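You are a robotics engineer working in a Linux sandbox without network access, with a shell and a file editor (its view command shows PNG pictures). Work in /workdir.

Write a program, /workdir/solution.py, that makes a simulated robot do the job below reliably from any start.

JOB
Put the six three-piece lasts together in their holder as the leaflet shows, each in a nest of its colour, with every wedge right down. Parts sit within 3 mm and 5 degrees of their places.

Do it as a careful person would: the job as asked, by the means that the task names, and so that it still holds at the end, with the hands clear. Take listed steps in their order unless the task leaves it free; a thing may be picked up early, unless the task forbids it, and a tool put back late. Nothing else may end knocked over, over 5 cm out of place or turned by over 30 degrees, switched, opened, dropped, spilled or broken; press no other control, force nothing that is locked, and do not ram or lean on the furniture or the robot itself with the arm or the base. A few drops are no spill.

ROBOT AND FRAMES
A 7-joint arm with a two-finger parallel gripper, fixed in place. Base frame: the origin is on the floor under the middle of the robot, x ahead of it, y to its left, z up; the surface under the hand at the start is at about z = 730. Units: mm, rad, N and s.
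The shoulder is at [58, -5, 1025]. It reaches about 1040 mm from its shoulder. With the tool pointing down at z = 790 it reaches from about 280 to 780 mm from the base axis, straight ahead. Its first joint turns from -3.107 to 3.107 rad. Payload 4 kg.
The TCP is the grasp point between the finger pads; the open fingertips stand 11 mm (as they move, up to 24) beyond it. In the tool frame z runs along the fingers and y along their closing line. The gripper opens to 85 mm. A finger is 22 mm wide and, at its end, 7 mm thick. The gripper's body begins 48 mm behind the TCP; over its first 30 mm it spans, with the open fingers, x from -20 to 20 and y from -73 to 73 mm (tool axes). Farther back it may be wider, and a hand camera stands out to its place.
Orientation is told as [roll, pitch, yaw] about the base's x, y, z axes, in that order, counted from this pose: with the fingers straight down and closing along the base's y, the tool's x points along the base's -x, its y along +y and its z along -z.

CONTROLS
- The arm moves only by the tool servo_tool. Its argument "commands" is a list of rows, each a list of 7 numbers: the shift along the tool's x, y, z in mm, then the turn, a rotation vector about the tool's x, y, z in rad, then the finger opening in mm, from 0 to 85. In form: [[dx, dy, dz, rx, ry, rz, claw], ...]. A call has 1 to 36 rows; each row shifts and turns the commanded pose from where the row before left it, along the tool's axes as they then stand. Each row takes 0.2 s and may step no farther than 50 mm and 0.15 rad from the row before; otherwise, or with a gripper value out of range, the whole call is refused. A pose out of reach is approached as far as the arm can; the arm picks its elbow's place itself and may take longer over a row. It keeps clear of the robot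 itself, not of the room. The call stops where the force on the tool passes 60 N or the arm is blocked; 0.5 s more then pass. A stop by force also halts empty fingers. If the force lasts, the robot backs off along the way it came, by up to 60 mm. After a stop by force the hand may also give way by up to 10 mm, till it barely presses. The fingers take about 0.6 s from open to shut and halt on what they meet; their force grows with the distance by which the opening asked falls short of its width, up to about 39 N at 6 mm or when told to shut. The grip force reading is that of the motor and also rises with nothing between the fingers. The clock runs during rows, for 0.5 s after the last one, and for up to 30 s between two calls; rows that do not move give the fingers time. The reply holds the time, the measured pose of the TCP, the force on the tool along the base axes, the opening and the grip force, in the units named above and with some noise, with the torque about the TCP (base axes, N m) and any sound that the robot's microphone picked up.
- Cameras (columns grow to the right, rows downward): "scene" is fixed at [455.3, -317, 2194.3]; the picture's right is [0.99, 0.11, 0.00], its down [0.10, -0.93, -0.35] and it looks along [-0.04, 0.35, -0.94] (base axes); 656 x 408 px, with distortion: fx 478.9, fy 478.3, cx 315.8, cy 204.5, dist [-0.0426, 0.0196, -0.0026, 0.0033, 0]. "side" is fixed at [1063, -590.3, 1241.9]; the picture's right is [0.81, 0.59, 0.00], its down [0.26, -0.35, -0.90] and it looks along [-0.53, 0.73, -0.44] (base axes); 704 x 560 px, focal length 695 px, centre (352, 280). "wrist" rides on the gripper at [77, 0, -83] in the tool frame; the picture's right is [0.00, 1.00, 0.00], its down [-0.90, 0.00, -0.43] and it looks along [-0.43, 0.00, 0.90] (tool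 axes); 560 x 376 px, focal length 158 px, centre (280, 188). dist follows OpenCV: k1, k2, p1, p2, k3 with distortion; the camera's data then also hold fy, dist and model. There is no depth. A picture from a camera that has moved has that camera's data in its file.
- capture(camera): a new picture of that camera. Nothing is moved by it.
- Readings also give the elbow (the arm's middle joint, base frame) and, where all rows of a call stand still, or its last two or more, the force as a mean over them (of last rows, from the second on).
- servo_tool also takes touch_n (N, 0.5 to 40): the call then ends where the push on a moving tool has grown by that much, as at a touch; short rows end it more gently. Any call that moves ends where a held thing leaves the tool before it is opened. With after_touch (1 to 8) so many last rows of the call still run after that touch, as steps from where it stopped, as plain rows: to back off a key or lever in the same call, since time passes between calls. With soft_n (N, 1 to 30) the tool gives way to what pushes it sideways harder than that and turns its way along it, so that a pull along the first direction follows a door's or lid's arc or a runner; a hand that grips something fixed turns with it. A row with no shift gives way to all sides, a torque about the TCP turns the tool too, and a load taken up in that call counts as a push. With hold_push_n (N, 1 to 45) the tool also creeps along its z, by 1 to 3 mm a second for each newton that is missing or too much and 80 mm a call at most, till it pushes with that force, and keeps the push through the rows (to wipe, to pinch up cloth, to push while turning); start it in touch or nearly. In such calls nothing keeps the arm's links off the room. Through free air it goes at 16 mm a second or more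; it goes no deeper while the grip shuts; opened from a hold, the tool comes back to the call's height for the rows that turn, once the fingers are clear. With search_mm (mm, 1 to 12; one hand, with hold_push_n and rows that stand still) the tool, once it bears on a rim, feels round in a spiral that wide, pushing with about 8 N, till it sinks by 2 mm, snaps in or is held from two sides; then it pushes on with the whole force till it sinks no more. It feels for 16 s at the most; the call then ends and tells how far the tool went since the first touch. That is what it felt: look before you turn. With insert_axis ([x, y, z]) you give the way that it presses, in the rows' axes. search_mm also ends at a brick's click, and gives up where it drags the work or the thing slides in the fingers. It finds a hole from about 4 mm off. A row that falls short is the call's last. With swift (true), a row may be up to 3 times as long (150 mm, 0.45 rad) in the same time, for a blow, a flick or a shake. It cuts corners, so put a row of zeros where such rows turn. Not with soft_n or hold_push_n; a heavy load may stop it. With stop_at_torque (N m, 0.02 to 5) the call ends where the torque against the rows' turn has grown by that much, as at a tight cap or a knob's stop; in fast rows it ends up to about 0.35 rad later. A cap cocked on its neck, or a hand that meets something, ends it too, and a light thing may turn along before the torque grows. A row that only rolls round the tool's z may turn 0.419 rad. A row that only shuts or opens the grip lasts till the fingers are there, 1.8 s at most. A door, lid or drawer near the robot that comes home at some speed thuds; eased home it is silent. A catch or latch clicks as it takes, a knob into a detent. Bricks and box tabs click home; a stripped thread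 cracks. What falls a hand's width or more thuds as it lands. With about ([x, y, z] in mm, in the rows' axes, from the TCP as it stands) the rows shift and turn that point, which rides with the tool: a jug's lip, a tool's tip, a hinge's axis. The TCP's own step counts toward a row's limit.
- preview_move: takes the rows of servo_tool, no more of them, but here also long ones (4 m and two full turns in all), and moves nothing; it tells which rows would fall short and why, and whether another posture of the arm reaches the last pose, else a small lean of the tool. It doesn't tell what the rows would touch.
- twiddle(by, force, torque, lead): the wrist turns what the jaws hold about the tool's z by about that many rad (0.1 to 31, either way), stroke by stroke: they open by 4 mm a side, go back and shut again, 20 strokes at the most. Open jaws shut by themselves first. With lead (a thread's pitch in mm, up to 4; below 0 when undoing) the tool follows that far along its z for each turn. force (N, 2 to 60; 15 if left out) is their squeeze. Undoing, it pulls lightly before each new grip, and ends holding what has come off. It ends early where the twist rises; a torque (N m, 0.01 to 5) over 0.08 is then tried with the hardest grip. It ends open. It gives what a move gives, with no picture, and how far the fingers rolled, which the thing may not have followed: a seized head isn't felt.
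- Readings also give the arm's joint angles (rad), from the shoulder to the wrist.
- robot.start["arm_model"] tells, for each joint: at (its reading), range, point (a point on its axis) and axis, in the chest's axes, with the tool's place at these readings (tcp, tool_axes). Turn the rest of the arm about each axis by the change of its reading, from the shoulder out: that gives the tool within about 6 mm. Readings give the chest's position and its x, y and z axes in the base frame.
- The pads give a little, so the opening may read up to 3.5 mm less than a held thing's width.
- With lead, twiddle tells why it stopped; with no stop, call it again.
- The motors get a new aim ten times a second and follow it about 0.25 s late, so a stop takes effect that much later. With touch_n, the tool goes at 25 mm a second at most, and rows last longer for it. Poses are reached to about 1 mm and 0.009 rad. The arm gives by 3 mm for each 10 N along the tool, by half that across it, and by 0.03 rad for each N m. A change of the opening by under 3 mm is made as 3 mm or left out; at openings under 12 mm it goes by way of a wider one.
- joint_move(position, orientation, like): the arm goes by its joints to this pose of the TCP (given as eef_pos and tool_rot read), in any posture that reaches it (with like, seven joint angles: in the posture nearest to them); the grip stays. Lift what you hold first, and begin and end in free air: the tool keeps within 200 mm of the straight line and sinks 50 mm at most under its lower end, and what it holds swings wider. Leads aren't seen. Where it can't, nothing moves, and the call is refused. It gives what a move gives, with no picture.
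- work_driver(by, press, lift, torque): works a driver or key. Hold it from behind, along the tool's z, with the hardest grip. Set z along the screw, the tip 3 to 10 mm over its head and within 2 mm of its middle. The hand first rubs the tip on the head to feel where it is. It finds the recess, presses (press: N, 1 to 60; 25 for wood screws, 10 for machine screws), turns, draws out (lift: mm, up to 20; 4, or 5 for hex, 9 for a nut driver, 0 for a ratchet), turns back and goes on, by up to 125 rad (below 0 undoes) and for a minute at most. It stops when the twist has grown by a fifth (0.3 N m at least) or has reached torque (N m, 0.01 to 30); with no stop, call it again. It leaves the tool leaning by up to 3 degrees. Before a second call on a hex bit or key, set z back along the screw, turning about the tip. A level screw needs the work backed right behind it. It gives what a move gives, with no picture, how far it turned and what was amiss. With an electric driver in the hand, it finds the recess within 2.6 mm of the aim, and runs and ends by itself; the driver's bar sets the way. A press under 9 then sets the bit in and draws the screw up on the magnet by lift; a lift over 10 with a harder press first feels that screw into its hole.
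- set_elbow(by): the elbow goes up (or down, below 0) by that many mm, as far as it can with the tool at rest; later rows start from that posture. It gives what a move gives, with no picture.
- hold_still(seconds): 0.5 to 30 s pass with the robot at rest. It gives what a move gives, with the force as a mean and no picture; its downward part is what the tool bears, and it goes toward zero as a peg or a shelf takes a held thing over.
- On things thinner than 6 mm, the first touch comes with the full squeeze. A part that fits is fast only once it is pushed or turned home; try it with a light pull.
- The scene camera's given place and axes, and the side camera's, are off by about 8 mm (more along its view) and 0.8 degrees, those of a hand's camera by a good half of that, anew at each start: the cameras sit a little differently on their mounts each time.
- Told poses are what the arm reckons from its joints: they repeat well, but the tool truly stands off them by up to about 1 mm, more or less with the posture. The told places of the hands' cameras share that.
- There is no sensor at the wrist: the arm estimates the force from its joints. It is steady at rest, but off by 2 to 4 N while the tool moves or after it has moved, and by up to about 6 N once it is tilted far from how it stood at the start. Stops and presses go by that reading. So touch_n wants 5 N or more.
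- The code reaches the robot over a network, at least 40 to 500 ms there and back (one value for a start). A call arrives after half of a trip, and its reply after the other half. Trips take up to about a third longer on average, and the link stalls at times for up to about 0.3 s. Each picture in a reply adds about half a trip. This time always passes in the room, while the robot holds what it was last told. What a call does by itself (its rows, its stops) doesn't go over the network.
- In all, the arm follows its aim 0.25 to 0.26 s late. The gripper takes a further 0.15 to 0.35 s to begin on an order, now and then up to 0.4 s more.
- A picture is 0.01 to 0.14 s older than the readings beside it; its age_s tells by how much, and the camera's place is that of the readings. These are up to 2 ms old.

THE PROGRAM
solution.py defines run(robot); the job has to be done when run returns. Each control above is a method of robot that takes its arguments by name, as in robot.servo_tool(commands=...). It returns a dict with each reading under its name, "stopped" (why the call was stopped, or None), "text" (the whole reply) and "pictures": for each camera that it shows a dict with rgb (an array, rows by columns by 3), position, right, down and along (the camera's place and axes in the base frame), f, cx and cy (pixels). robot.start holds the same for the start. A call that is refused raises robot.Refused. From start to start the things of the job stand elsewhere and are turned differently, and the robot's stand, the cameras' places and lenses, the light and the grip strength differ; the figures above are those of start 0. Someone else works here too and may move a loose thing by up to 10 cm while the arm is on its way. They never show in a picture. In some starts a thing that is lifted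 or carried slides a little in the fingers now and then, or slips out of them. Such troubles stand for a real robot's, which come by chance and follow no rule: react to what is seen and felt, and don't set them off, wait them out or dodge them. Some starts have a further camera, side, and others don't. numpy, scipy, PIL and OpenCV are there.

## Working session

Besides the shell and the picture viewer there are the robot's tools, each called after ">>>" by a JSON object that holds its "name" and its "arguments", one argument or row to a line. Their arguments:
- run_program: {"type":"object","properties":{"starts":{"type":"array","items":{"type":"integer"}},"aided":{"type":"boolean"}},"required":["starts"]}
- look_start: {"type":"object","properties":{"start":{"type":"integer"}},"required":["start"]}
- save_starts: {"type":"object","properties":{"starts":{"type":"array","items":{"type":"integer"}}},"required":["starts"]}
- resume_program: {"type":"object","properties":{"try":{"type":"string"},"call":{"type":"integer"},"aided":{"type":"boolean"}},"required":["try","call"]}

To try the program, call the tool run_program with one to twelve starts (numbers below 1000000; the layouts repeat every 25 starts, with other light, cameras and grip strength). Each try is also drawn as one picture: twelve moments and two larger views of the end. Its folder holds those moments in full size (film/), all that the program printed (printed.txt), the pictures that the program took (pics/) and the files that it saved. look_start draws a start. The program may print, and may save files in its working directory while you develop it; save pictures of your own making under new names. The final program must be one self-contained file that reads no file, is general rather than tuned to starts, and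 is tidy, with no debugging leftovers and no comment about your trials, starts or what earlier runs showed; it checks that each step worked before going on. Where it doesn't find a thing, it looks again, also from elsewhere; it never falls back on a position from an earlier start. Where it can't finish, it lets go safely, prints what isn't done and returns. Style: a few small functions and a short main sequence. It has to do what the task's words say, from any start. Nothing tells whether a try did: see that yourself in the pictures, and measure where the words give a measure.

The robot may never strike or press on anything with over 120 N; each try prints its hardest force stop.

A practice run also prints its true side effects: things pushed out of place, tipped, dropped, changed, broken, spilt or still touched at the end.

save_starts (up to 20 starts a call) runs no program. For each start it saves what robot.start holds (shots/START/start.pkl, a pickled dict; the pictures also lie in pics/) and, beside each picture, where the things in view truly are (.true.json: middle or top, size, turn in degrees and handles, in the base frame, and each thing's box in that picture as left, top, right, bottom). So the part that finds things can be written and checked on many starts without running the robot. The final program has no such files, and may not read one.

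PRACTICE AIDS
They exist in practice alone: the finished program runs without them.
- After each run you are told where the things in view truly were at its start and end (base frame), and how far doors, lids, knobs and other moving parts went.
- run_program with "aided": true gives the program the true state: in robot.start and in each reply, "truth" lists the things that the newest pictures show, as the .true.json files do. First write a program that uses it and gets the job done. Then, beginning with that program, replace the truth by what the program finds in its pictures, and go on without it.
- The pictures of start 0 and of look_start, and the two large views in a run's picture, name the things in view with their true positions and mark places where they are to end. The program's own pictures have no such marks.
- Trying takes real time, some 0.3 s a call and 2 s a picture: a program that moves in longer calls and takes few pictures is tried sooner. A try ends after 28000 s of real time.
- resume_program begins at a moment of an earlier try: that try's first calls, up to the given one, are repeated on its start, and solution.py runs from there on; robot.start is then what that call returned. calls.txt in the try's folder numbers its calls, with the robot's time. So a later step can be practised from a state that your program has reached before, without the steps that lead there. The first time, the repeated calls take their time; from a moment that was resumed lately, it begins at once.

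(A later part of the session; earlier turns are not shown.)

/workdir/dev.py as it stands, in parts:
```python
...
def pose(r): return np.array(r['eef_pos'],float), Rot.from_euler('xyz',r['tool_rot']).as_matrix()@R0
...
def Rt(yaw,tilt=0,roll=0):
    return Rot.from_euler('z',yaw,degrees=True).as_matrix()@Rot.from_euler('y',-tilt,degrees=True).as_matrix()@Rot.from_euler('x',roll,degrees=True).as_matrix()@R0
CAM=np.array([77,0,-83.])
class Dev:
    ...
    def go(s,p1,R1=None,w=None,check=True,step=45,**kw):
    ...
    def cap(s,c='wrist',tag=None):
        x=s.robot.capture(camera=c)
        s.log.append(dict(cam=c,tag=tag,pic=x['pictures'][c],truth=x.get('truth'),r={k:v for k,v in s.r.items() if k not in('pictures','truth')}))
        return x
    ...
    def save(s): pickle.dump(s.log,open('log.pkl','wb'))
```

View /workdir/v/a.png

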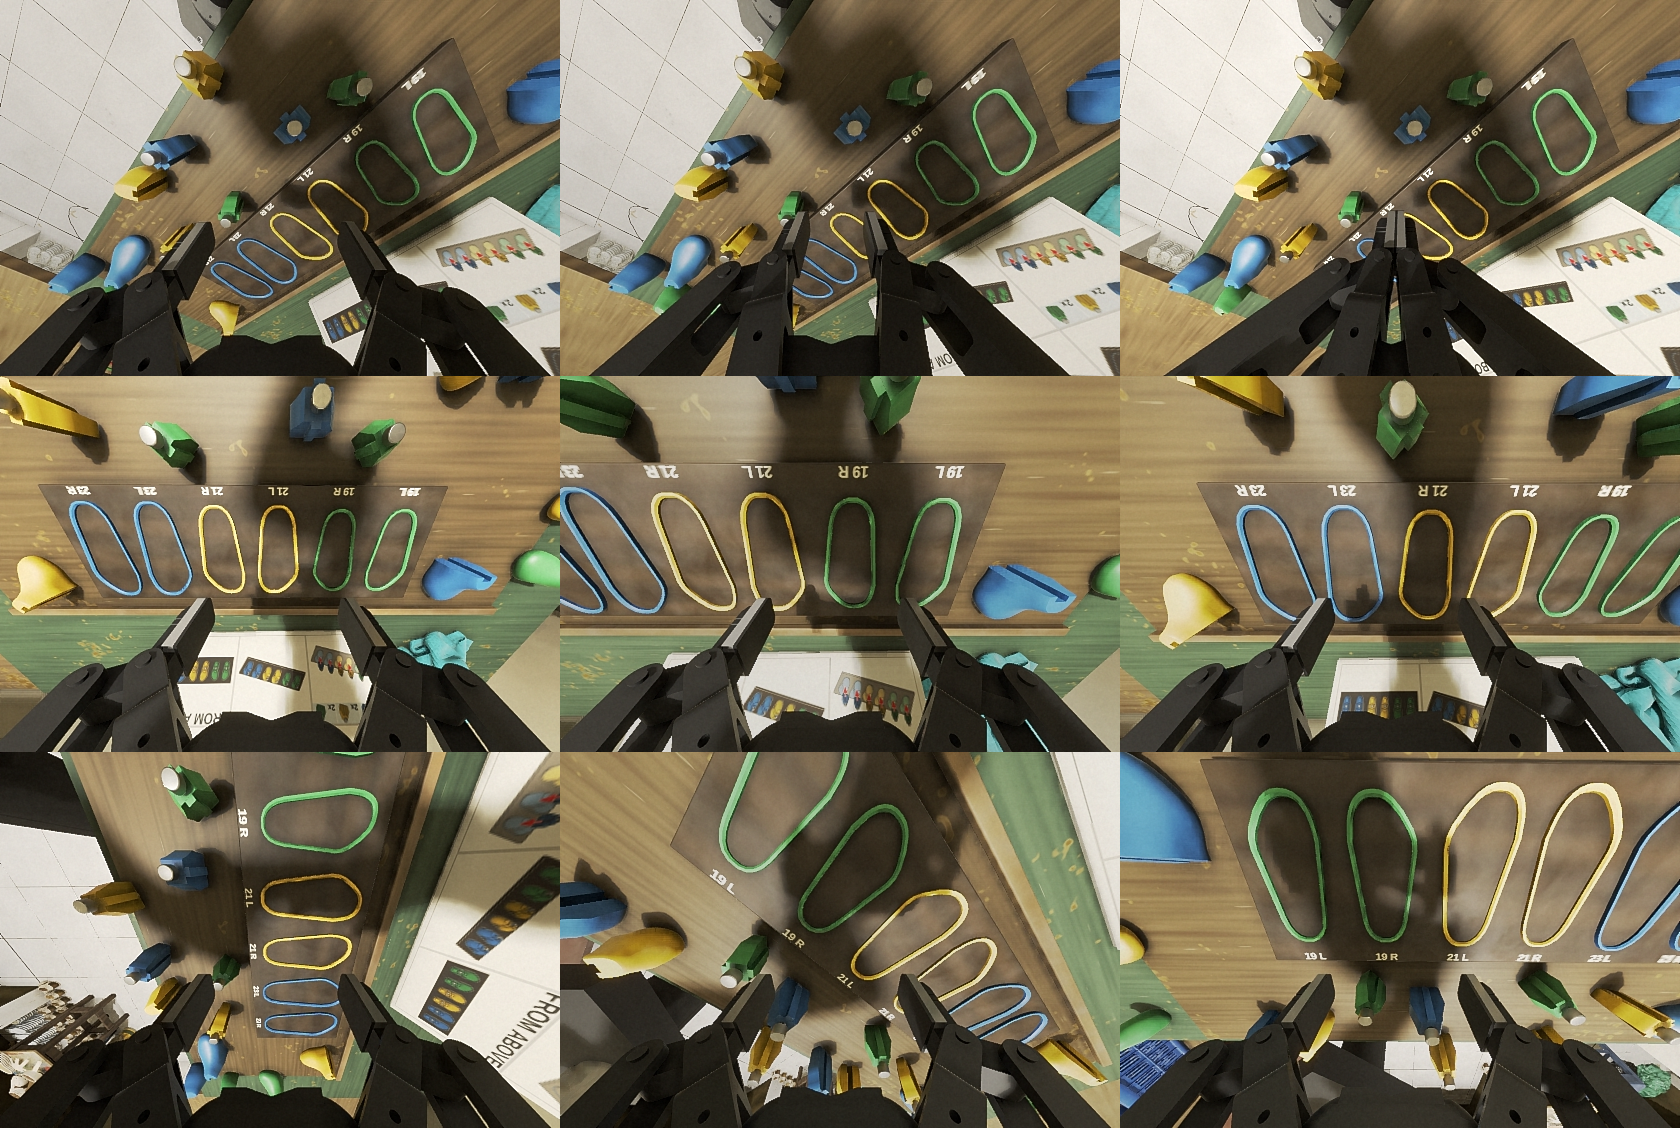

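```bash
cd /workdir; cat > ba.py <<'E'
import numpy as np,pickle,cv2,sys
from dev import *
from scipy.optimize import least_squares
from scipy.sparse import lil_matrix
def camof(pic):
    return np.array(pic['position'],float),np.stack([pic['right'],pic['down'],pic['along']],1)
def corr(pic,x):
    p,R=camof(pic); return p+R@x[:3],R@Rot.from_rotvec(x[3:6]).as_matrix()
def proj(pic,p,R,X):
    c=(X-p)@R; return np.stack([pic['f']*c[...,0]/c[...,2]+pic['cx']-.5,pic['f']*c[...,1]/c[...,2]+pic['cy']-.5],-1),c[...,2]
def ortho(pic,p,R,org,ang,size,res,z):
    u=np.array([np.cos(ang),np.sin(ang),0]);v=np.array([np.sin(ang),-np.cos(ang),0])
    a,b=np.meshgrid((np.arange(size[0])-size[0]/2)*res,(np.arange(size[1])-size[1]/2)*res)
    X=np.array([*org,z])+a[...,None]*u+b[...,None]*v
    uv,d=proj(pic,p,R,X); uv[d<10]=-100
    return cv2.remap(pic['rgb'],uv[...,0].astype('f4'),uv[...,1].astype('f4'),cv2.INTER_CUBIC),uv,d
if __name__=='__main__':
    pics=[e['pic'] for e in pickle.load(open('runs/004_start0/log.pkl','rb')) if e['tag']=='holder']
    pics+=[r['pictures']['wrist'] for r in pickle.load(open('runs/003_start0/log.pkl','rb'))[1:] if 'wrist' in r['pictures']]
    x=np.zeros(6)
    for it in range(2):
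        O=[]
        for pic in pics:
            p,R=corr(pic,x)
            im,uv,d=ortho(pic,p,R,(560,220),-np.pi/4,(900,500),0.8,741)
            g=cv2.cvtColor(im,cv2.COLOR_RGB2GRAY).astype('f4')
            ok=(uv[...,0]>5)&(uv[...,0]<555)&(uv[...,1]>5)&(uv[...,1]<205)&(d<300)
            l=np.log(g+8); l=cv2.GaussianBlur(l,(0,0),1)-cv2.GaussianBlur(l,(0,0),6)
            O.append((l,uv,cv2.erode(ok.astype('u1'),np.ones((25,25)))>0))
        obs=[];pts=[]
        for i,(l,uv,ok) in enumerate(O):
            c=cv2.goodFeaturesToTrack(l,60,0.05,20,mask=ok.astype('u1'),blockSize=9)
            if c is None: continue
            for a,b in c[:,0].astype(int):
                if not(30<a<870 and 30<b<470): continue
                t=l[b-12:b+13,a-12:a+13]; tr=[(i,*uv[b,a])]
                for j,(l2,uv2,ok2) in enumerate(O):
                    if j==i or not ok2[b,a]: continue
                    m=cv2.matchTemplate(l2[b-30:b+31,a-30:a+31],t,cv2.TM_CCOEFF_NORMED)
                    _,mx,_,(u,v)=cv2.minMaxLoc(m)
                    if mx<0.88 or not(0<u<36 and 0<v<36): continue
                    du=.5*(m[v,u-1]-m[v,u+1])/(m[v,u-1]-2*m[v,u]+m[v,u+1]);dv=.5*(m[v-1,u]-m[v+1,u])/(m[v-1,u]-2*m[v,u]+m[v+1,u])
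                    q=cv2.getRectSubPix(uv2[...,0].astype('f4'),(1,1),(float(a-18+u+du),float(b-18+v+dv)))[0,0],cv2.getRectSubPix(uv2[...,1].astype('f4'),(1,1),(float(a-18+u+du),float(b-18+v+dv)))[0,0]
                    tr.append((j,*q))
                if len(tr)>=5:
                    obs+=[(len(pts),*t_) for t_ in tr]; pts.append(0)
        obs=np.array(obs); pi=obs[:,0].astype(int); ci=obs[:,1].astype(int); n=len(pts); print(n,len(obs))
        f=pics[0]['f']; ray=np.c_[(obs[:,2]+.5-280)/f,(obs[:,3]+.5-188)/f,np.ones(len(obs))]
        w=np.ones(len(obs))
        def res(x,ret=False):
            C=[corr(p,x) for p in pics]; P=np.array([c[0] for c in C])[ci]; Rr=np.array([c[1] for c in C])[ci]
            D=np.einsum('nij,nj->ni',Rr,ray); D/=np.linalg.norm(D,axis=1)[:,None]
            M=(np.eye(3)-D[:,:,None]*D[:,None,:])*w[:,None,None]
            A=np.zeros((n,3,3));B=np.zeros((n,3)); np.add.at(A,pi,M); np.add.at(B,pi,np.einsum('nij,nj->ni',M,P))
            X=np.linalg.solve(A+1e-9*np.eye(3),B[...,None])[...,0]
            c=np.einsum('nji,nj->ni',Rr,X[pi]-P); e=(c[:,:2]/c[:,2:]-ray[:,:2])*f
            return (e,X) if ret else (e*np.sqrt(w)[:,None]).ravel()
        for k in range(8):
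            x=least_squares(res,x,x_scale=[1,1,1,.005,.005,.005]).x; e,X=res(x,True); en=np.linalg.norm(e,axis=1); w=1/(1+(en/0.4)**2)**2+1e-4
        print(np.round(x[:3],2),np.round(np.degrees(x[3:]),3),np.median(en)); h=np.histogram(X[:,2],np.arange(725,765,1)); print({int(b):int(a) for a,b in zip(*h) if a})
    print([round(float(np.median(en[ci==i])),2) for i in range(len(pics)) if (ci==i).any()])
    np.save('he0.npy',x)
E
python3 ba.py
```

```text
404 3816
[ 2.51 -0.64 10.57] [ 0.273  0.041 -0.012] 0.3124260210572922
{728: 1, 730: 1, 733: 1, 738: 9, 739: 8, 740: 7, 741: 1, 742: 1, 743: 7, 744: 2, 747: 1, 748: 4, 749: 1, 750: 1, 751: 1, 752: 3, 753: 20, 754: 100, 755: 23, 756: 37, 757: 109, 758: 53, 759: 8, 760: 1, 761: 3}
399 4275
[ 2.47 -0.76 10.81] [ 0.277  0.059 -0.021] 0.31295498396188376
{737: 3, 738: 5, 739: 12, 740: 8, 741: 2, 742: 2, 743: 7, 744: 2, 745: 3, 746: 2, 747: 3, 748: 2, 750: 2, 751: 4, 752: 5, 753: 26, 754: 90, 755: 11, 756: 52, 757: 120, 758: 22, 759: 7, 760: 1, 761: 5}
[0.2, 0.31, 0.33, 0.24, 0.3, 0.56, 0.23, 0.45, 0.45, 0.24, 0.56, 0.39, 0.29, 0.82, 0.49, 0.2, 0.44, 0.85, 0.26, 0.35, 0.16, 0.18, 0.2, 0.26, 0.16, 0.96, 0.39, 0.59, 0.13, 0.31, 0.78, 0.04]
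```

```bash
cd /workdir; cat >> ba.py <<'E'
    def res2(y,ret=False,per=False):
        x=y[:6]; f=pics[0]['f']*(1+y[6]); r=np.c_[(obs[:,2]+.5-280-y[8])/f,(obs[:,3]+.5-188-y[9])/f]; r=r*(1+y[7]*(r**2).sum(1))[:,None]; ray=np.c_[r,np.ones(len(r))]
        C=[corr(p,x) for p in pics]; P=np.array([c[0] for c in C]); Rr=np.array([c[1] for c in C]); ex=[]
        if per:
            q=y[10:].reshape(-1,6); P=P+q[:,:3]; Rr=Rot.from_rotvec(q[:,3:]).as_matrix()@Rr; ex=(q/[.5,.5,.5,.001,.001,.001]).ravel()*0.3
        P=P[ci];Rr=Rr[ci]
        D=np.einsum('nij,nj->ni',Rr,ray); D/=np.linalg.norm(D,axis=1)[:,None]
        M=(np.eye(3)-D[:,:,None]*D[:,None,:])*w[:,None,None]
        A=np.zeros((n,3,3));B=np.zeros((n,3)); np.add.at(A,pi,M); np.add.at(B,pi,np.einsum('nij,nj->ni',M,P))
        X=np.linalg.solve(A+1e-9*np.eye(3),B[...,None])[...,0]
        c=np.einsum('nji,nj->ni',Rr,X[pi]-P); e=(c[:,:2]/c[:,2:]-ray[:,:2])*f
        return (e,X) if ret else np.r_[(e*np.sqrt(w)[:,None]).ravel(),ex]
    y=np.r_[x,0,0,0,0]
    for per in (False,True):
        if per: y=np.r_[y,np.zeros(6*len(pics))]
        for k in range(5):
            y=least_squares(res2,y,kwargs=dict(per=per),x_scale='jac',max_nfev=5).x; e,X=res2(y,True,per); en=np.linalg.norm(e,axis=1); w=1/(1+(en/0.4)**2)**2+1e-4
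        print(np.round(y[:3],2),np.round(np.degrees(y[3:6]),3),np.round(y[6:10],4),np.median(en)); h=np.histogram(X[:,2],np.arange(725,765,1)); print({int(b):int(a) for a,b in zip(*h) if a})
    q=y[10:].reshape(-1,6); print(np.round(np.c_[q[:,:3],np.degrees(q[:,3:])],2)[::2])
    np.save('he0full.npy',y)
E
python3 ba.py | tail -21; python3 -c "
import pickle,numpy as np
from dev import *
for s in range(6):
    d=pickle.load(open(f'shots/{s}/start.pkl','rb')); p,R=pose(d); w=d['pictures']['wrist']
    print(np.round(R.T@(w['position']-p),1),np.round(R.T@w['right'],3),np.round(R.T@w['along'],3),w['f'],w['cx'],w['cy'],w.get('dist'))
"
```

```text
[0.2, 0.31, 0.33, 0.24, 0.3, 0.56, 0.23, 0.45, 0.45, 0.24, 0.56, 0.39, 0.29, 0.82, 0.49, 0.2, 0.44, 0.85, 0.26, 0.35, 0.16, 0.18, 0.2, 0.26, 0.16, 0.96, 0.39, 0.59, 0.13, 0.31, 0.78, 0.04]
[ 2.34 -0.77 10.83] [ 0.26   0.054 -0.019] [ 3.000e-04  1.000e-04 -1.341e-01  6.090e-02] 0.30775489577881443
{737: 4, 738: 5, 739: 12, 740: 6, 741: 2, 742: 5, 743: 5, 744: 2, 745: 3, 746: 2, 747: 3, 748: 2, 750: 3, 751: 3, 752: 5, 753: 43, 754: 73, 755: 17, 756: 57, 757: 110, 758: 20, 759: 7, 760: 2, 761: 4, 763: 1}
[ 2.55 -0.73 11.47] [ 0.378  0.008 -0.033] [-2.700e-03  2.000e-04 -9.480e-02 -2.547e-01] 0.2097073704682726
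{737: 1, 738: 10, 739: 15, 740: 4, 742: 8, 743: 1, 744: 2, 745: 2, 746: 1, 747: 2, 748: 1, 749: 3, 750: 1, 751: 6, 752: 6, 753: 16, 754: 97, 755: 13, 756: 50, 757: 131, 758: 15, 759: 7, 760: 1, 762: 2}
[[-0.05  0.03  0.08  0.01  0.01  0.02]
 [ 0.15 -0.09  0.46 -0.   -0.   -0.  ]
 [-0.15 -0.01  0.04  0.    0.   -0.03]
 [ 0.13  0.04 -0.1   0.01  0.01 -0.  ]
 [-0.05 -0.09 -0.14 -0.    0.02  0.  ]
 [ 0.08  0.05 -0.07  0.01  0.04 -0.03]
 [ 0.15 -0.27 -0.28 -0.02 -0.01 -0.04]
 [-0.2   0.22  0.4   0.02 -0.01 -0.  ]
 [ 0.13 -0.24 -0.13 -0.01  0.01 -0.02]
 [ 0.05  0.01  0.14  0.05 -0.03 -0.02]
 [-0.16 -0.01  0.11  0.02  0.   -0.  ]
 [ 0.14 -0.09 -0.07 -0.   -0.01  0.02]
 [ 0.09 -0.04 -0.02 -0.01 -0.02  0.  ]
 [-0.05  0.02 -0.03 -0.   -0.02 -0.  ]
 [ 0.07 -0.05  0.15 -0.01 -0.01  0.02]
 [-0.2  -0.09  0.03 -0.    0.01  0.01]]
[ 78.    0.9 -83. ] [-0.001  1.     0.003] [-0.43  -0.003  0.903] 157.9 280.0 188.0 None
[ 77.9   1.  -83. ] [-0.  1.  0.] [-0.43  -0.     0.903] 157.9 280.0 188.0 None
[ 76.    1.3 -83. ] [0.001 1.    0.001] [-0.431 -0.001  0.902] 157.9 280.0 188.0 None
[ 75.6  -0.4 -82.8] [0.001 1.    0.002] [-0.429 -0.002  0.903] 157.9 280.0 188.0 None
[ 78.1   0.6 -82.9] [-0.001  1.     0.001] [-0.43  -0.001  0.903] 157.9 280.0 188.0 None
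[ 78.5  -0.3 -82.6] [ 0.     1.    -0.001] [-0.431  0.001  0.903] 157.9 280.0 188.0 None
```

```bash
cd /workdir; cat > o1.py <<'E'
from ba import *
from PIL import Image
pics=[e['pic'] for e in pickle.load(open('runs/004_start0/log.pkl','rb')) if e['tag']=='holder']
x=np.load('he0.npy')
acc=0;W=0
for pic in pics:
    p,R=corr(pic,x)
    im,uv,d=ortho(pic,p,R,(600,270),np.radians(-45),(1700,700),0.3,757)
    a,b=np.meshgrid((np.arange(1700)-850)*.3,(np.arange(700)-350)*.3)
    u=np.array([1,-1])/2**.5;v=np.array([-1,-1])/2**.5
    X=np.array([600,270])+a[...,None]*u+b[...,None]*v
    h=p[2]-757; cs=h/np.sqrt(h*h+((X-p[:2])**2).sum(-1))
    ok=(uv[...,0]>2)&(uv[...,0]<557)&(uv[...,1]>2)&(uv[...,1]<205)
    w=ok*cs**30/np.maximum(d,10)**4
    acc=acc+im*w[...,None];W=W+w
Image.fromarray((acc/(W[...,None]+1e-40)).astype('u1')).save('v/a.png')
E
python3 o1.py
```

```text
(no output)
```

View /workdir/v/a.png

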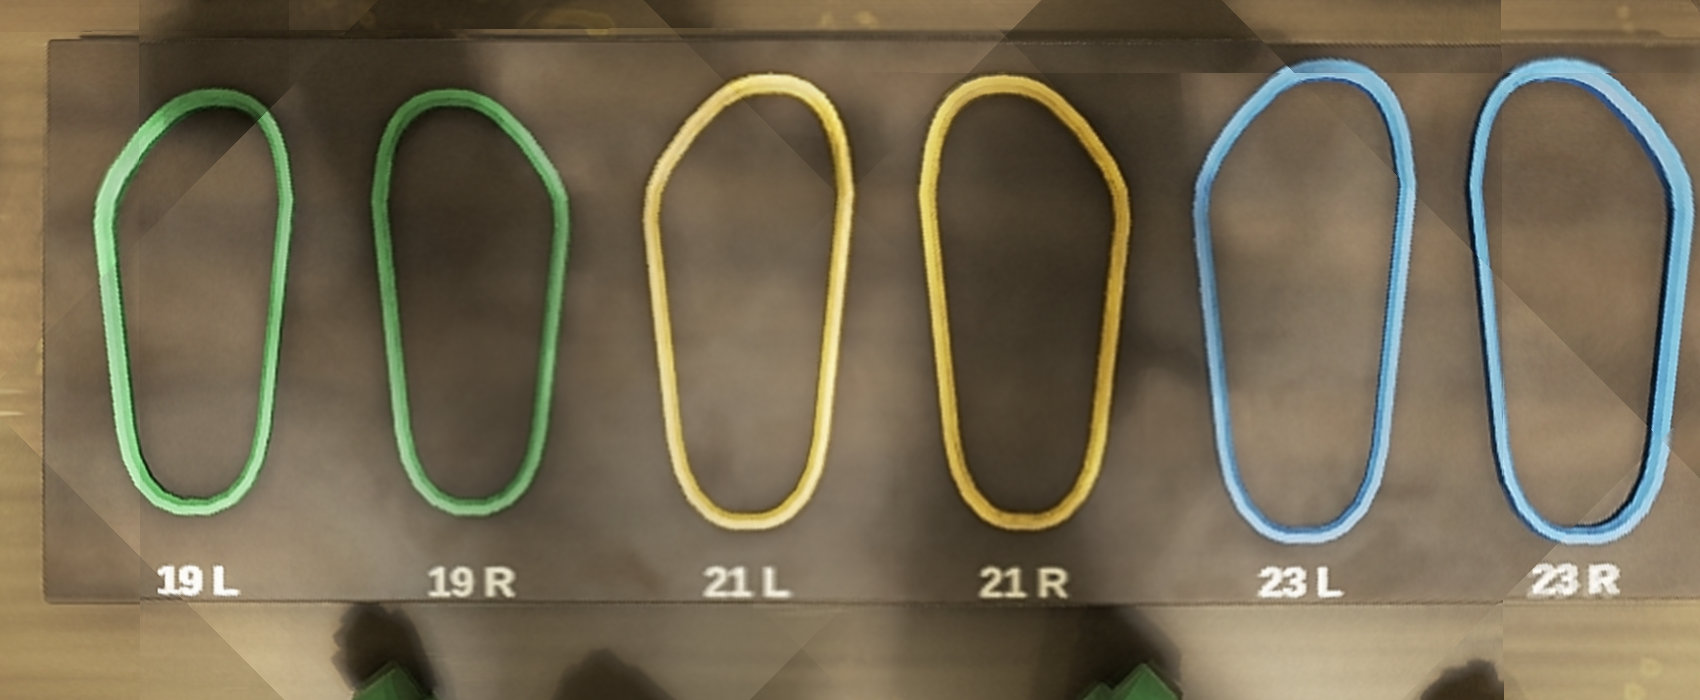

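```bash
cd /workdir
cat > solution.py <<'E'
import sys; sys.path.insert(0,'/workdir')
from dev import *
def run(robot):
    d=Dev(robot)
    parts=dict(heel23=(260,329),toe23R=(432,532),wedge19=(578,133),wedge23=(490,67),heel21=(535,6),toe23L=(687,-78))
    yaws=list(range(30,-301,-30))
    for name,c in parts.items():
        for yaw in yaws:
            u=np.array([np.cos(np.radians(yaw)),np.sin(np.radians(yaw))])
            for h,ts in ((45,(20,0)),(75,(45,30,15)),(160,(45,30))):
                if h==160 and yaw%60: continue
                for t in ts:
                    R=Rt(yaw,t); off=R@CAM
                    cam=np.array([*(np.array(c)-h*u),max(850,842+off[2])])
                    p=cam-off
                    wr=p-R[:,2]*310
                    if np.linalg.norm(wr-[58,-5,1025])>715: continue
                    if d.go(p,R): d.cap(tag=name); break
        yaws=yaws[::-1]
        p,R=pose(d.r); d.go(p+[0,0,30],Rt(yaws[0]))
    d.save()
E
```

```text
(no output)
```

>>> {"name": "run_program", "arguments": {
  "starts": [0]
}}

```text
start 0: the program ran to its end; ended at 191 s after 478 calls; force stops 0; side effects: none; picture: runs/005_start0/film.png
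truly, at the start (base frame, mm): left last toe middle [313.0, 614.0, 763.0], turned -156.0 degrees; last heel middle [804.0, -162.0, 765.0], turned -70.0 degrees; last wedge middle [578.0, 133.0, 772.0], turned 179.0 degrees; right last toe middle [882.0, -83.0, 765.0], turned 83.0 degrees; last heel middle [108.0, 477.0, 756.0], turned 75.0 degrees; last wedge middle [425.0, 282.0, 772.0], turned -99.0 degrees; left last toe middle [888.0, 66.0, 767.0], turned 168.0 degrees; last heel middle [315.0, 291.0, 767.0], turned 96.0 degrees; last wedge middle [411.0, 122.0, 774.0], turned -33.0 degrees; right last toe middle [247.0, 541.0, 766.0], turned -138.0 degrees; last heel middle [535.0, 6.0, 767.0], turned -17.0 degrees; last wedge middle [641.0, 35.0, 774.0], turned 120.0 degrees; left last toe middle [687.0, -78.0, 769.0], turned 74.0 degrees; last heel middle [260.0, 329.0, 769.0], turned -45.0 degrees; last wedge middle [490.0, 67.0, 776.0], turned 121.0 degrees; right last toe middle [432.0, 532.0, 769.0], turned -42.0 degrees
truly, at the end (base frame, mm): left last toe middle [313.0, 614.0, 763.0], turned -156.0 degrees; last heel middle [804.0, -162.0, 765.0], turned -70.0 degrees; last wedge middle [578.0, 133.0, 772.0], turned 179.0 degrees; right last toe middle [882.0, -83.0, 765.0], turned 83.0 degrees; last heel middle [108.0, 477.0, 756.0], turned 75.0 degrees; last wedge middle [425.0, 282.0, 772.0], turned -99.0 degrees; left last toe middle [888.0, 66.0, 767.0], turned 168.0 degrees; last heel middle [315.0, 291.0, 767.0], turned 96.0 degrees; last wedge middle [411.0, 122.0, 774.0], turned -33.0 degrees; right last toe middle [247.0, 541.0, 766.0], turned -138.0 degrees; last heel middle [600.0, 2.0, 767.0], turned -14.0 degrees; last wedge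 middle [641.0, 35.0, 774.0], turned 120.0 degrees; left last toe middle [687.0, -78.0, 769.0], turned 74.0 degrees; last heel middle [260.0, 329.0, 769.0], turned -45.0 degrees; last wedge middle [490.0, 67.0, 776.0], turned 121.0 degrees; right last toe middle [432.0, 532.0, 769.0], turned -42.0 degrees
short: row 2, 3, 4, 5, 6, 7, 8, 9, 10, 11, 12, 13, 14, 15, 16, 17, 18, 19 (row 2: joint 6, 7 at its end (1 is at the shoulder); short by 3.0 mm and 0.052 rad; another posture of the arm reaches the last pose)
PREVIEW [716. -95. 842.] would fall short: row 2, 3, 4, 5, 6, 7, 8, 9, 10, 11, 12, 13, 14, 15, 16, 17, 18, 19 (row 2: joint 6, 7 at its end (1 is at the shoulder); short by 2.0 mm and 0.07 rad; another posture of the arm reaches the last pose)
PREVIEW [705. -88. 842.] would fall short: row 2, 3, 4, 5, 6, 7, 8, 9, 10, 11, 12, 13, 14, 15, 16, 17, 18, 19 (row 2: joint 6, 7 at its end (1 is at the shoulder); short by 2.0 mm and 0.07 rad; another posture of the arm reaches the last pose)
PREVIEW [743. -78. 842.] would fall short: row 2, 3, 4, 5, 6, 7, 8, 9, 10, 11, 12, 13, 14, 15, 16, 17, 18, 19, 20, 21, 22, 23 (row 2: joint 7 at its end (1 is at the shoulder); short by 2.0 mm and 0.07 rad; another posture of the arm reaches the last pose)
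PREVIEW [719. -78. 842.] would fall short: row 2, 3, 4, 5, 6, 7, 8, 9, 10, 11, 12, 13, 14, 15, 16, 17, 18, 19, 20, 21, 22, 23 (row 2: joint 7 at its end (1 is at the shoulder); short by 2.0 mm and 0.105 rad; another posture of the arm reaches the last pose)
PREVIEW [725. -78. 846.] would fall short: row 3, 4, 5, 6, 7, 8, 9, 10, 11, 12, 13, 14, 15, 16, 17, 18, 19, 20, 21, 22, 23 (row 3: joint 6, 7 at its end (1 is at the shoulder); short by 3.0 mm and 0.122 rad; another posture of the arm reaches the last pose)
PREVIEW [720. -78. 842.] would fall short: row 2, 3, 4, 5, 6, 7, 8, 9, 10, 11, 12, 13, 14, 15, 16, 17, 18, 19, 20, 21, 22, 23 (row 2: joint 7 at its end (1 is at the shoulder); short by 1.0 mm and 0.052 rad; another posture of the arm reaches the last pose)
PREVIEW [708. -78. 842.] would fall short: row 2, 3, 4, 5, 6, 7, 8, 9, 10, 11, 12, 13, 14, 15, 16, 17, 18, 19, 20, 21, 22, 23 (row 2: joint 7 at its end (1 is at the shoulder); short by 2.0 mm and 0.07 rad; another posture of the arm reaches the last pose)
PREVIEW [640. -78. 846.] would fall short: row 3, 4, 5, 6, 7, 8, 9, 10, 11, 12, 13, 14, 15, 16, 17, 18, 19, 20, 21, 22, 23 (row 3: joint 6, 7 at its end (1 is at the shoulder); short by 2.0 mm and 0.07 rad; another posture of the arm reaches the last pose)
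PREVIEW [635. -78. 842.] would fall short: row 3, 4, 5, 6, 7, 8, 9, 10, 11, 12, 13, 14, 15, 16, 17, 18, 19, 20, 21, 22, 23 (row 3: joint 6, 7 at its end (1 is at the shoulder); short by 0.0 mm and 0.122 rad; another posture of the arm reaches the last pose)
```

```bash
cd /workdir; cat > crops.py <<'E'
from ba import *
from PIL import Image
def lookat(pic,x,c,n=300,span=100):
    p,R=corr(pic,x); z=c-p; D=np.linalg.norm(z); z/=D; r=np.cross(z,[0,0,1.]); r/=np.linalg.norm(r); dn=np.cross(z,r)
    a,b=np.meshgrid(*[(np.arange(n)-n/2+.5)*span/n]*2); X=c+a[...,None]*r+b[...,None]*dn
    uv,d=proj(pic,p,R,X)
    return cv2.remap(pic['rgb'],uv[...,0].astype('f4'),uv[...,1].astype('f4'),cv2.INTER_CUBIC)
C=dict(heel23=(260,329,769),toe23R=(432,532,769),wedge19=(578,133,772),wedge23=(490,67,776),heel21=(535,6,767),toe23L=(687,-78,769))
if __name__=='__main__':
    L=pickle.load(open('runs/005_start0/log.pkl','rb')); x=np.load('he0.npy')
    from collections import Counter; print(Counter(e['tag'] for e in L))
    nm=sys.argv[1]; E=[e for e in L if e['tag']==nm]
    idx=eval(sys.argv[2]) if len(sys.argv)>2 else range(len(E)); n=int(sys.argv[3]) if len(sys.argv)>3 else 260; cols=1850//n
    ims=[]
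    for i in idx:
        im=lookat(E[i]['pic'],x,np.array(C[nm],float),n); cv2.putText(im,str(i),(3,15),0,.5,(255,0,0),1); ims.append(im)
    while len(ims)%cols: ims.append(ims[0]*0)
    Image.fromarray(np.vstack([np.hstack(ims[i:i+cols]) for i in range(0,len(ims),cols)])).save('v/a.png')
E
python3 crops.py wedge19 "range(28)"
```

```text
Counter({'heel23': 29, 'wedge23': 18, 'wedge19': 15, 'heel21': 15, 'toe23R': 14, 'toe23L': 13})Traceback (most recent call last):
  File "/workdir/crops.py", line 16, in <module>
    im=lookat(E[i]['pic'],x,np.array(C[nm],float),n); cv2.putText(im,str(i),(3,15),0,.5,(255,0,0),1); ims.append(im)
              ~^^^
IndexError: list index out of range
```

View /workdir/v/a.png

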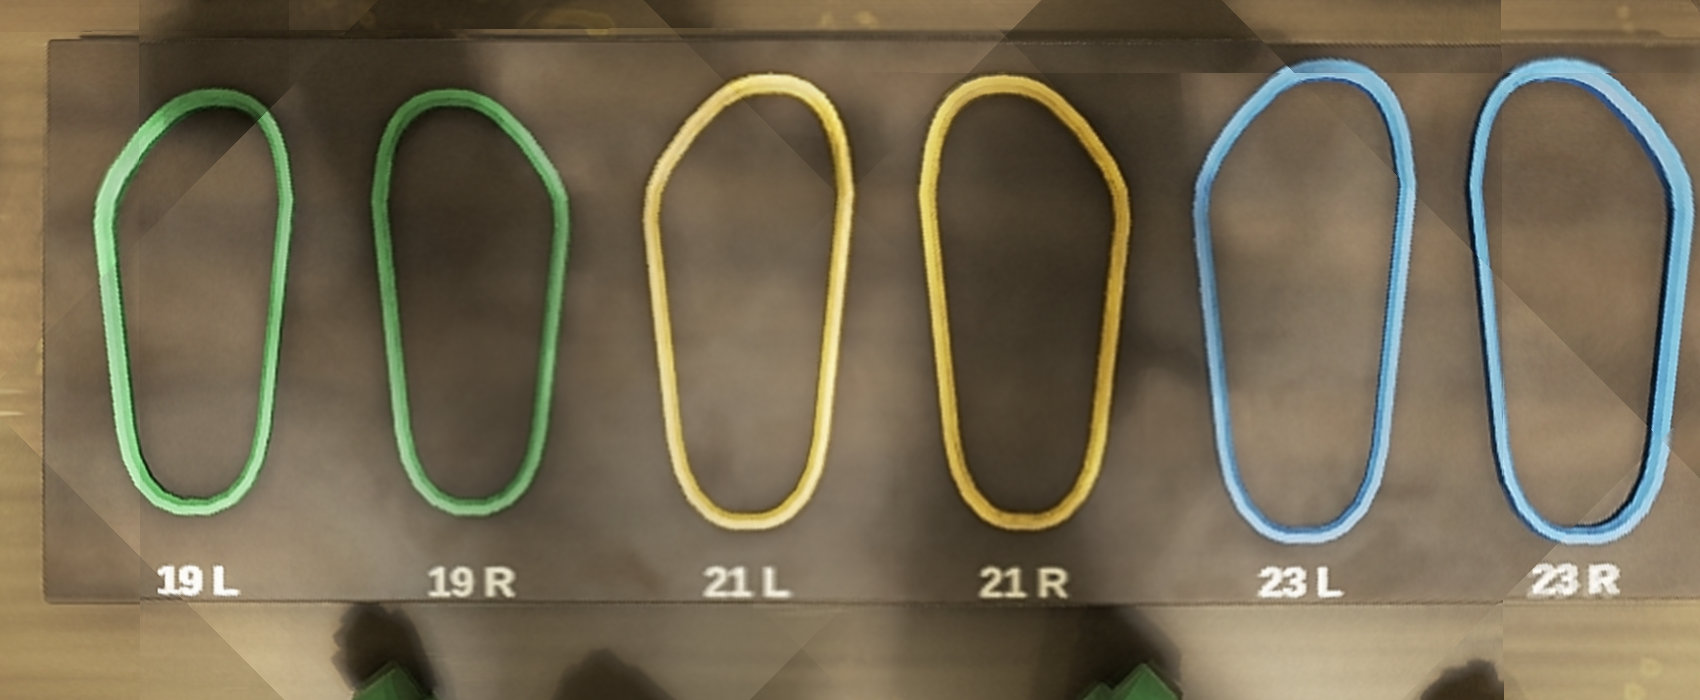

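```bash
cd /workdir; python3 crops.py wedge19 "range(15)" 370
```

```text
Counter({'heel23': 29, 'wedge23': 18, 'wedge19': 15, 'heel21': 15, 'toe23R': 14, 'toe23L': 13})
```

View /workdir/v/a.png

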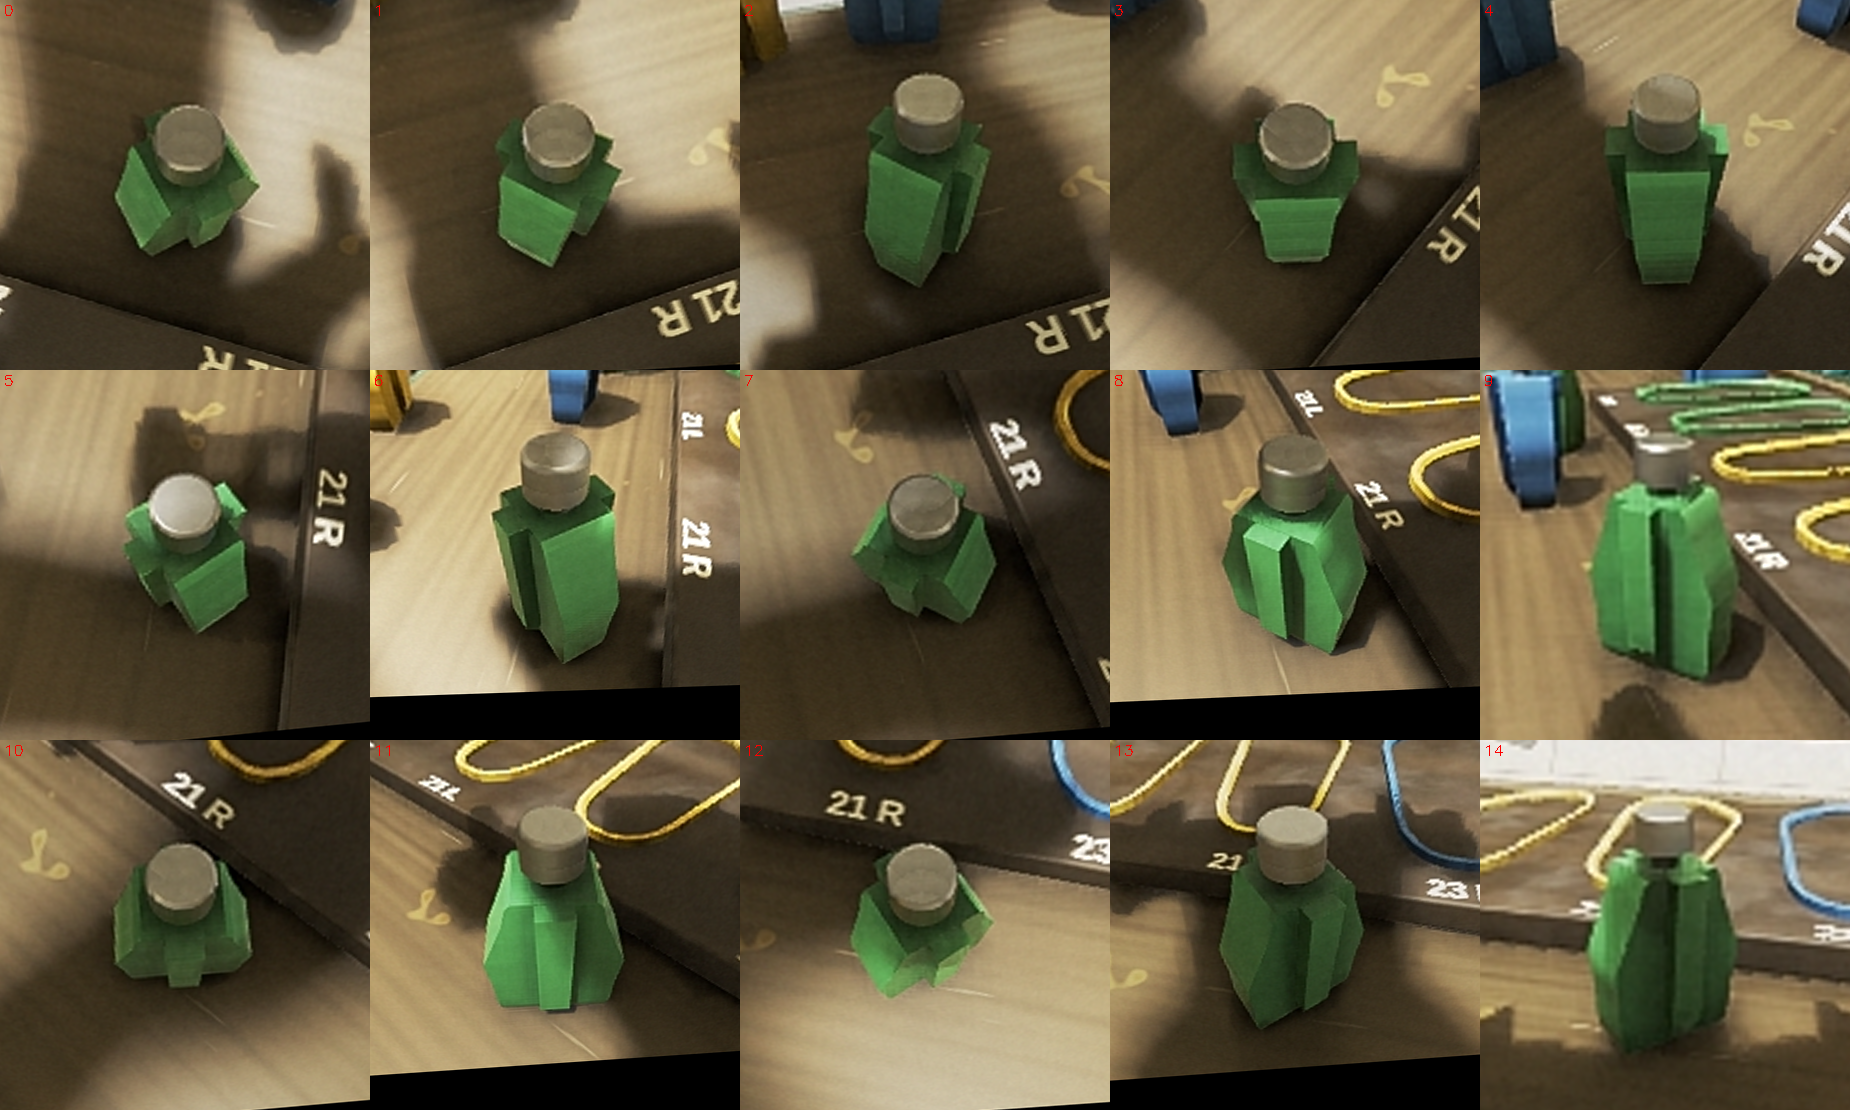

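```bash
cd /workdir; python3 crops.py heel23 "[1,2,4,6,7,9,11,12,14,16,17,19,21,22,24,26,27,28]" 305; cp v/a.png v/b.png;  python3 crops.py toe23L "range(13)" 305;  cp v/a.png v/c.png; python3 crops.py toe23R "range(12)" 305; python3 - <<'E'
from PIL import Image
a=Image.open('/workdir/v/c.png').crop((0,0,1830,610));b=Image.open('/workdir/v/a.png')
W=Image.new('RGB',(1830,1220));W.paste(a,(0,0));W.paste(b,(0,610));W.save('/workdir/v/c.png')
E
```

```text
Counter({'heel23': 29, 'wedge23': 18, 'wedge19': 15, 'heel21': 15, 'toe23R': 14, 'toe23L': 13})
Counter({'heel23': 29, 'wedge23': 18, 'wedge19': 15, 'heel21': 15, 'toe23R': 14, 'toe23L': 13})
Counter({'heel23': 29, 'wedge23': 18, 'wedge19': 15, 'heel21': 15, 'toe23R': 14, 'toe23L': 13})
```

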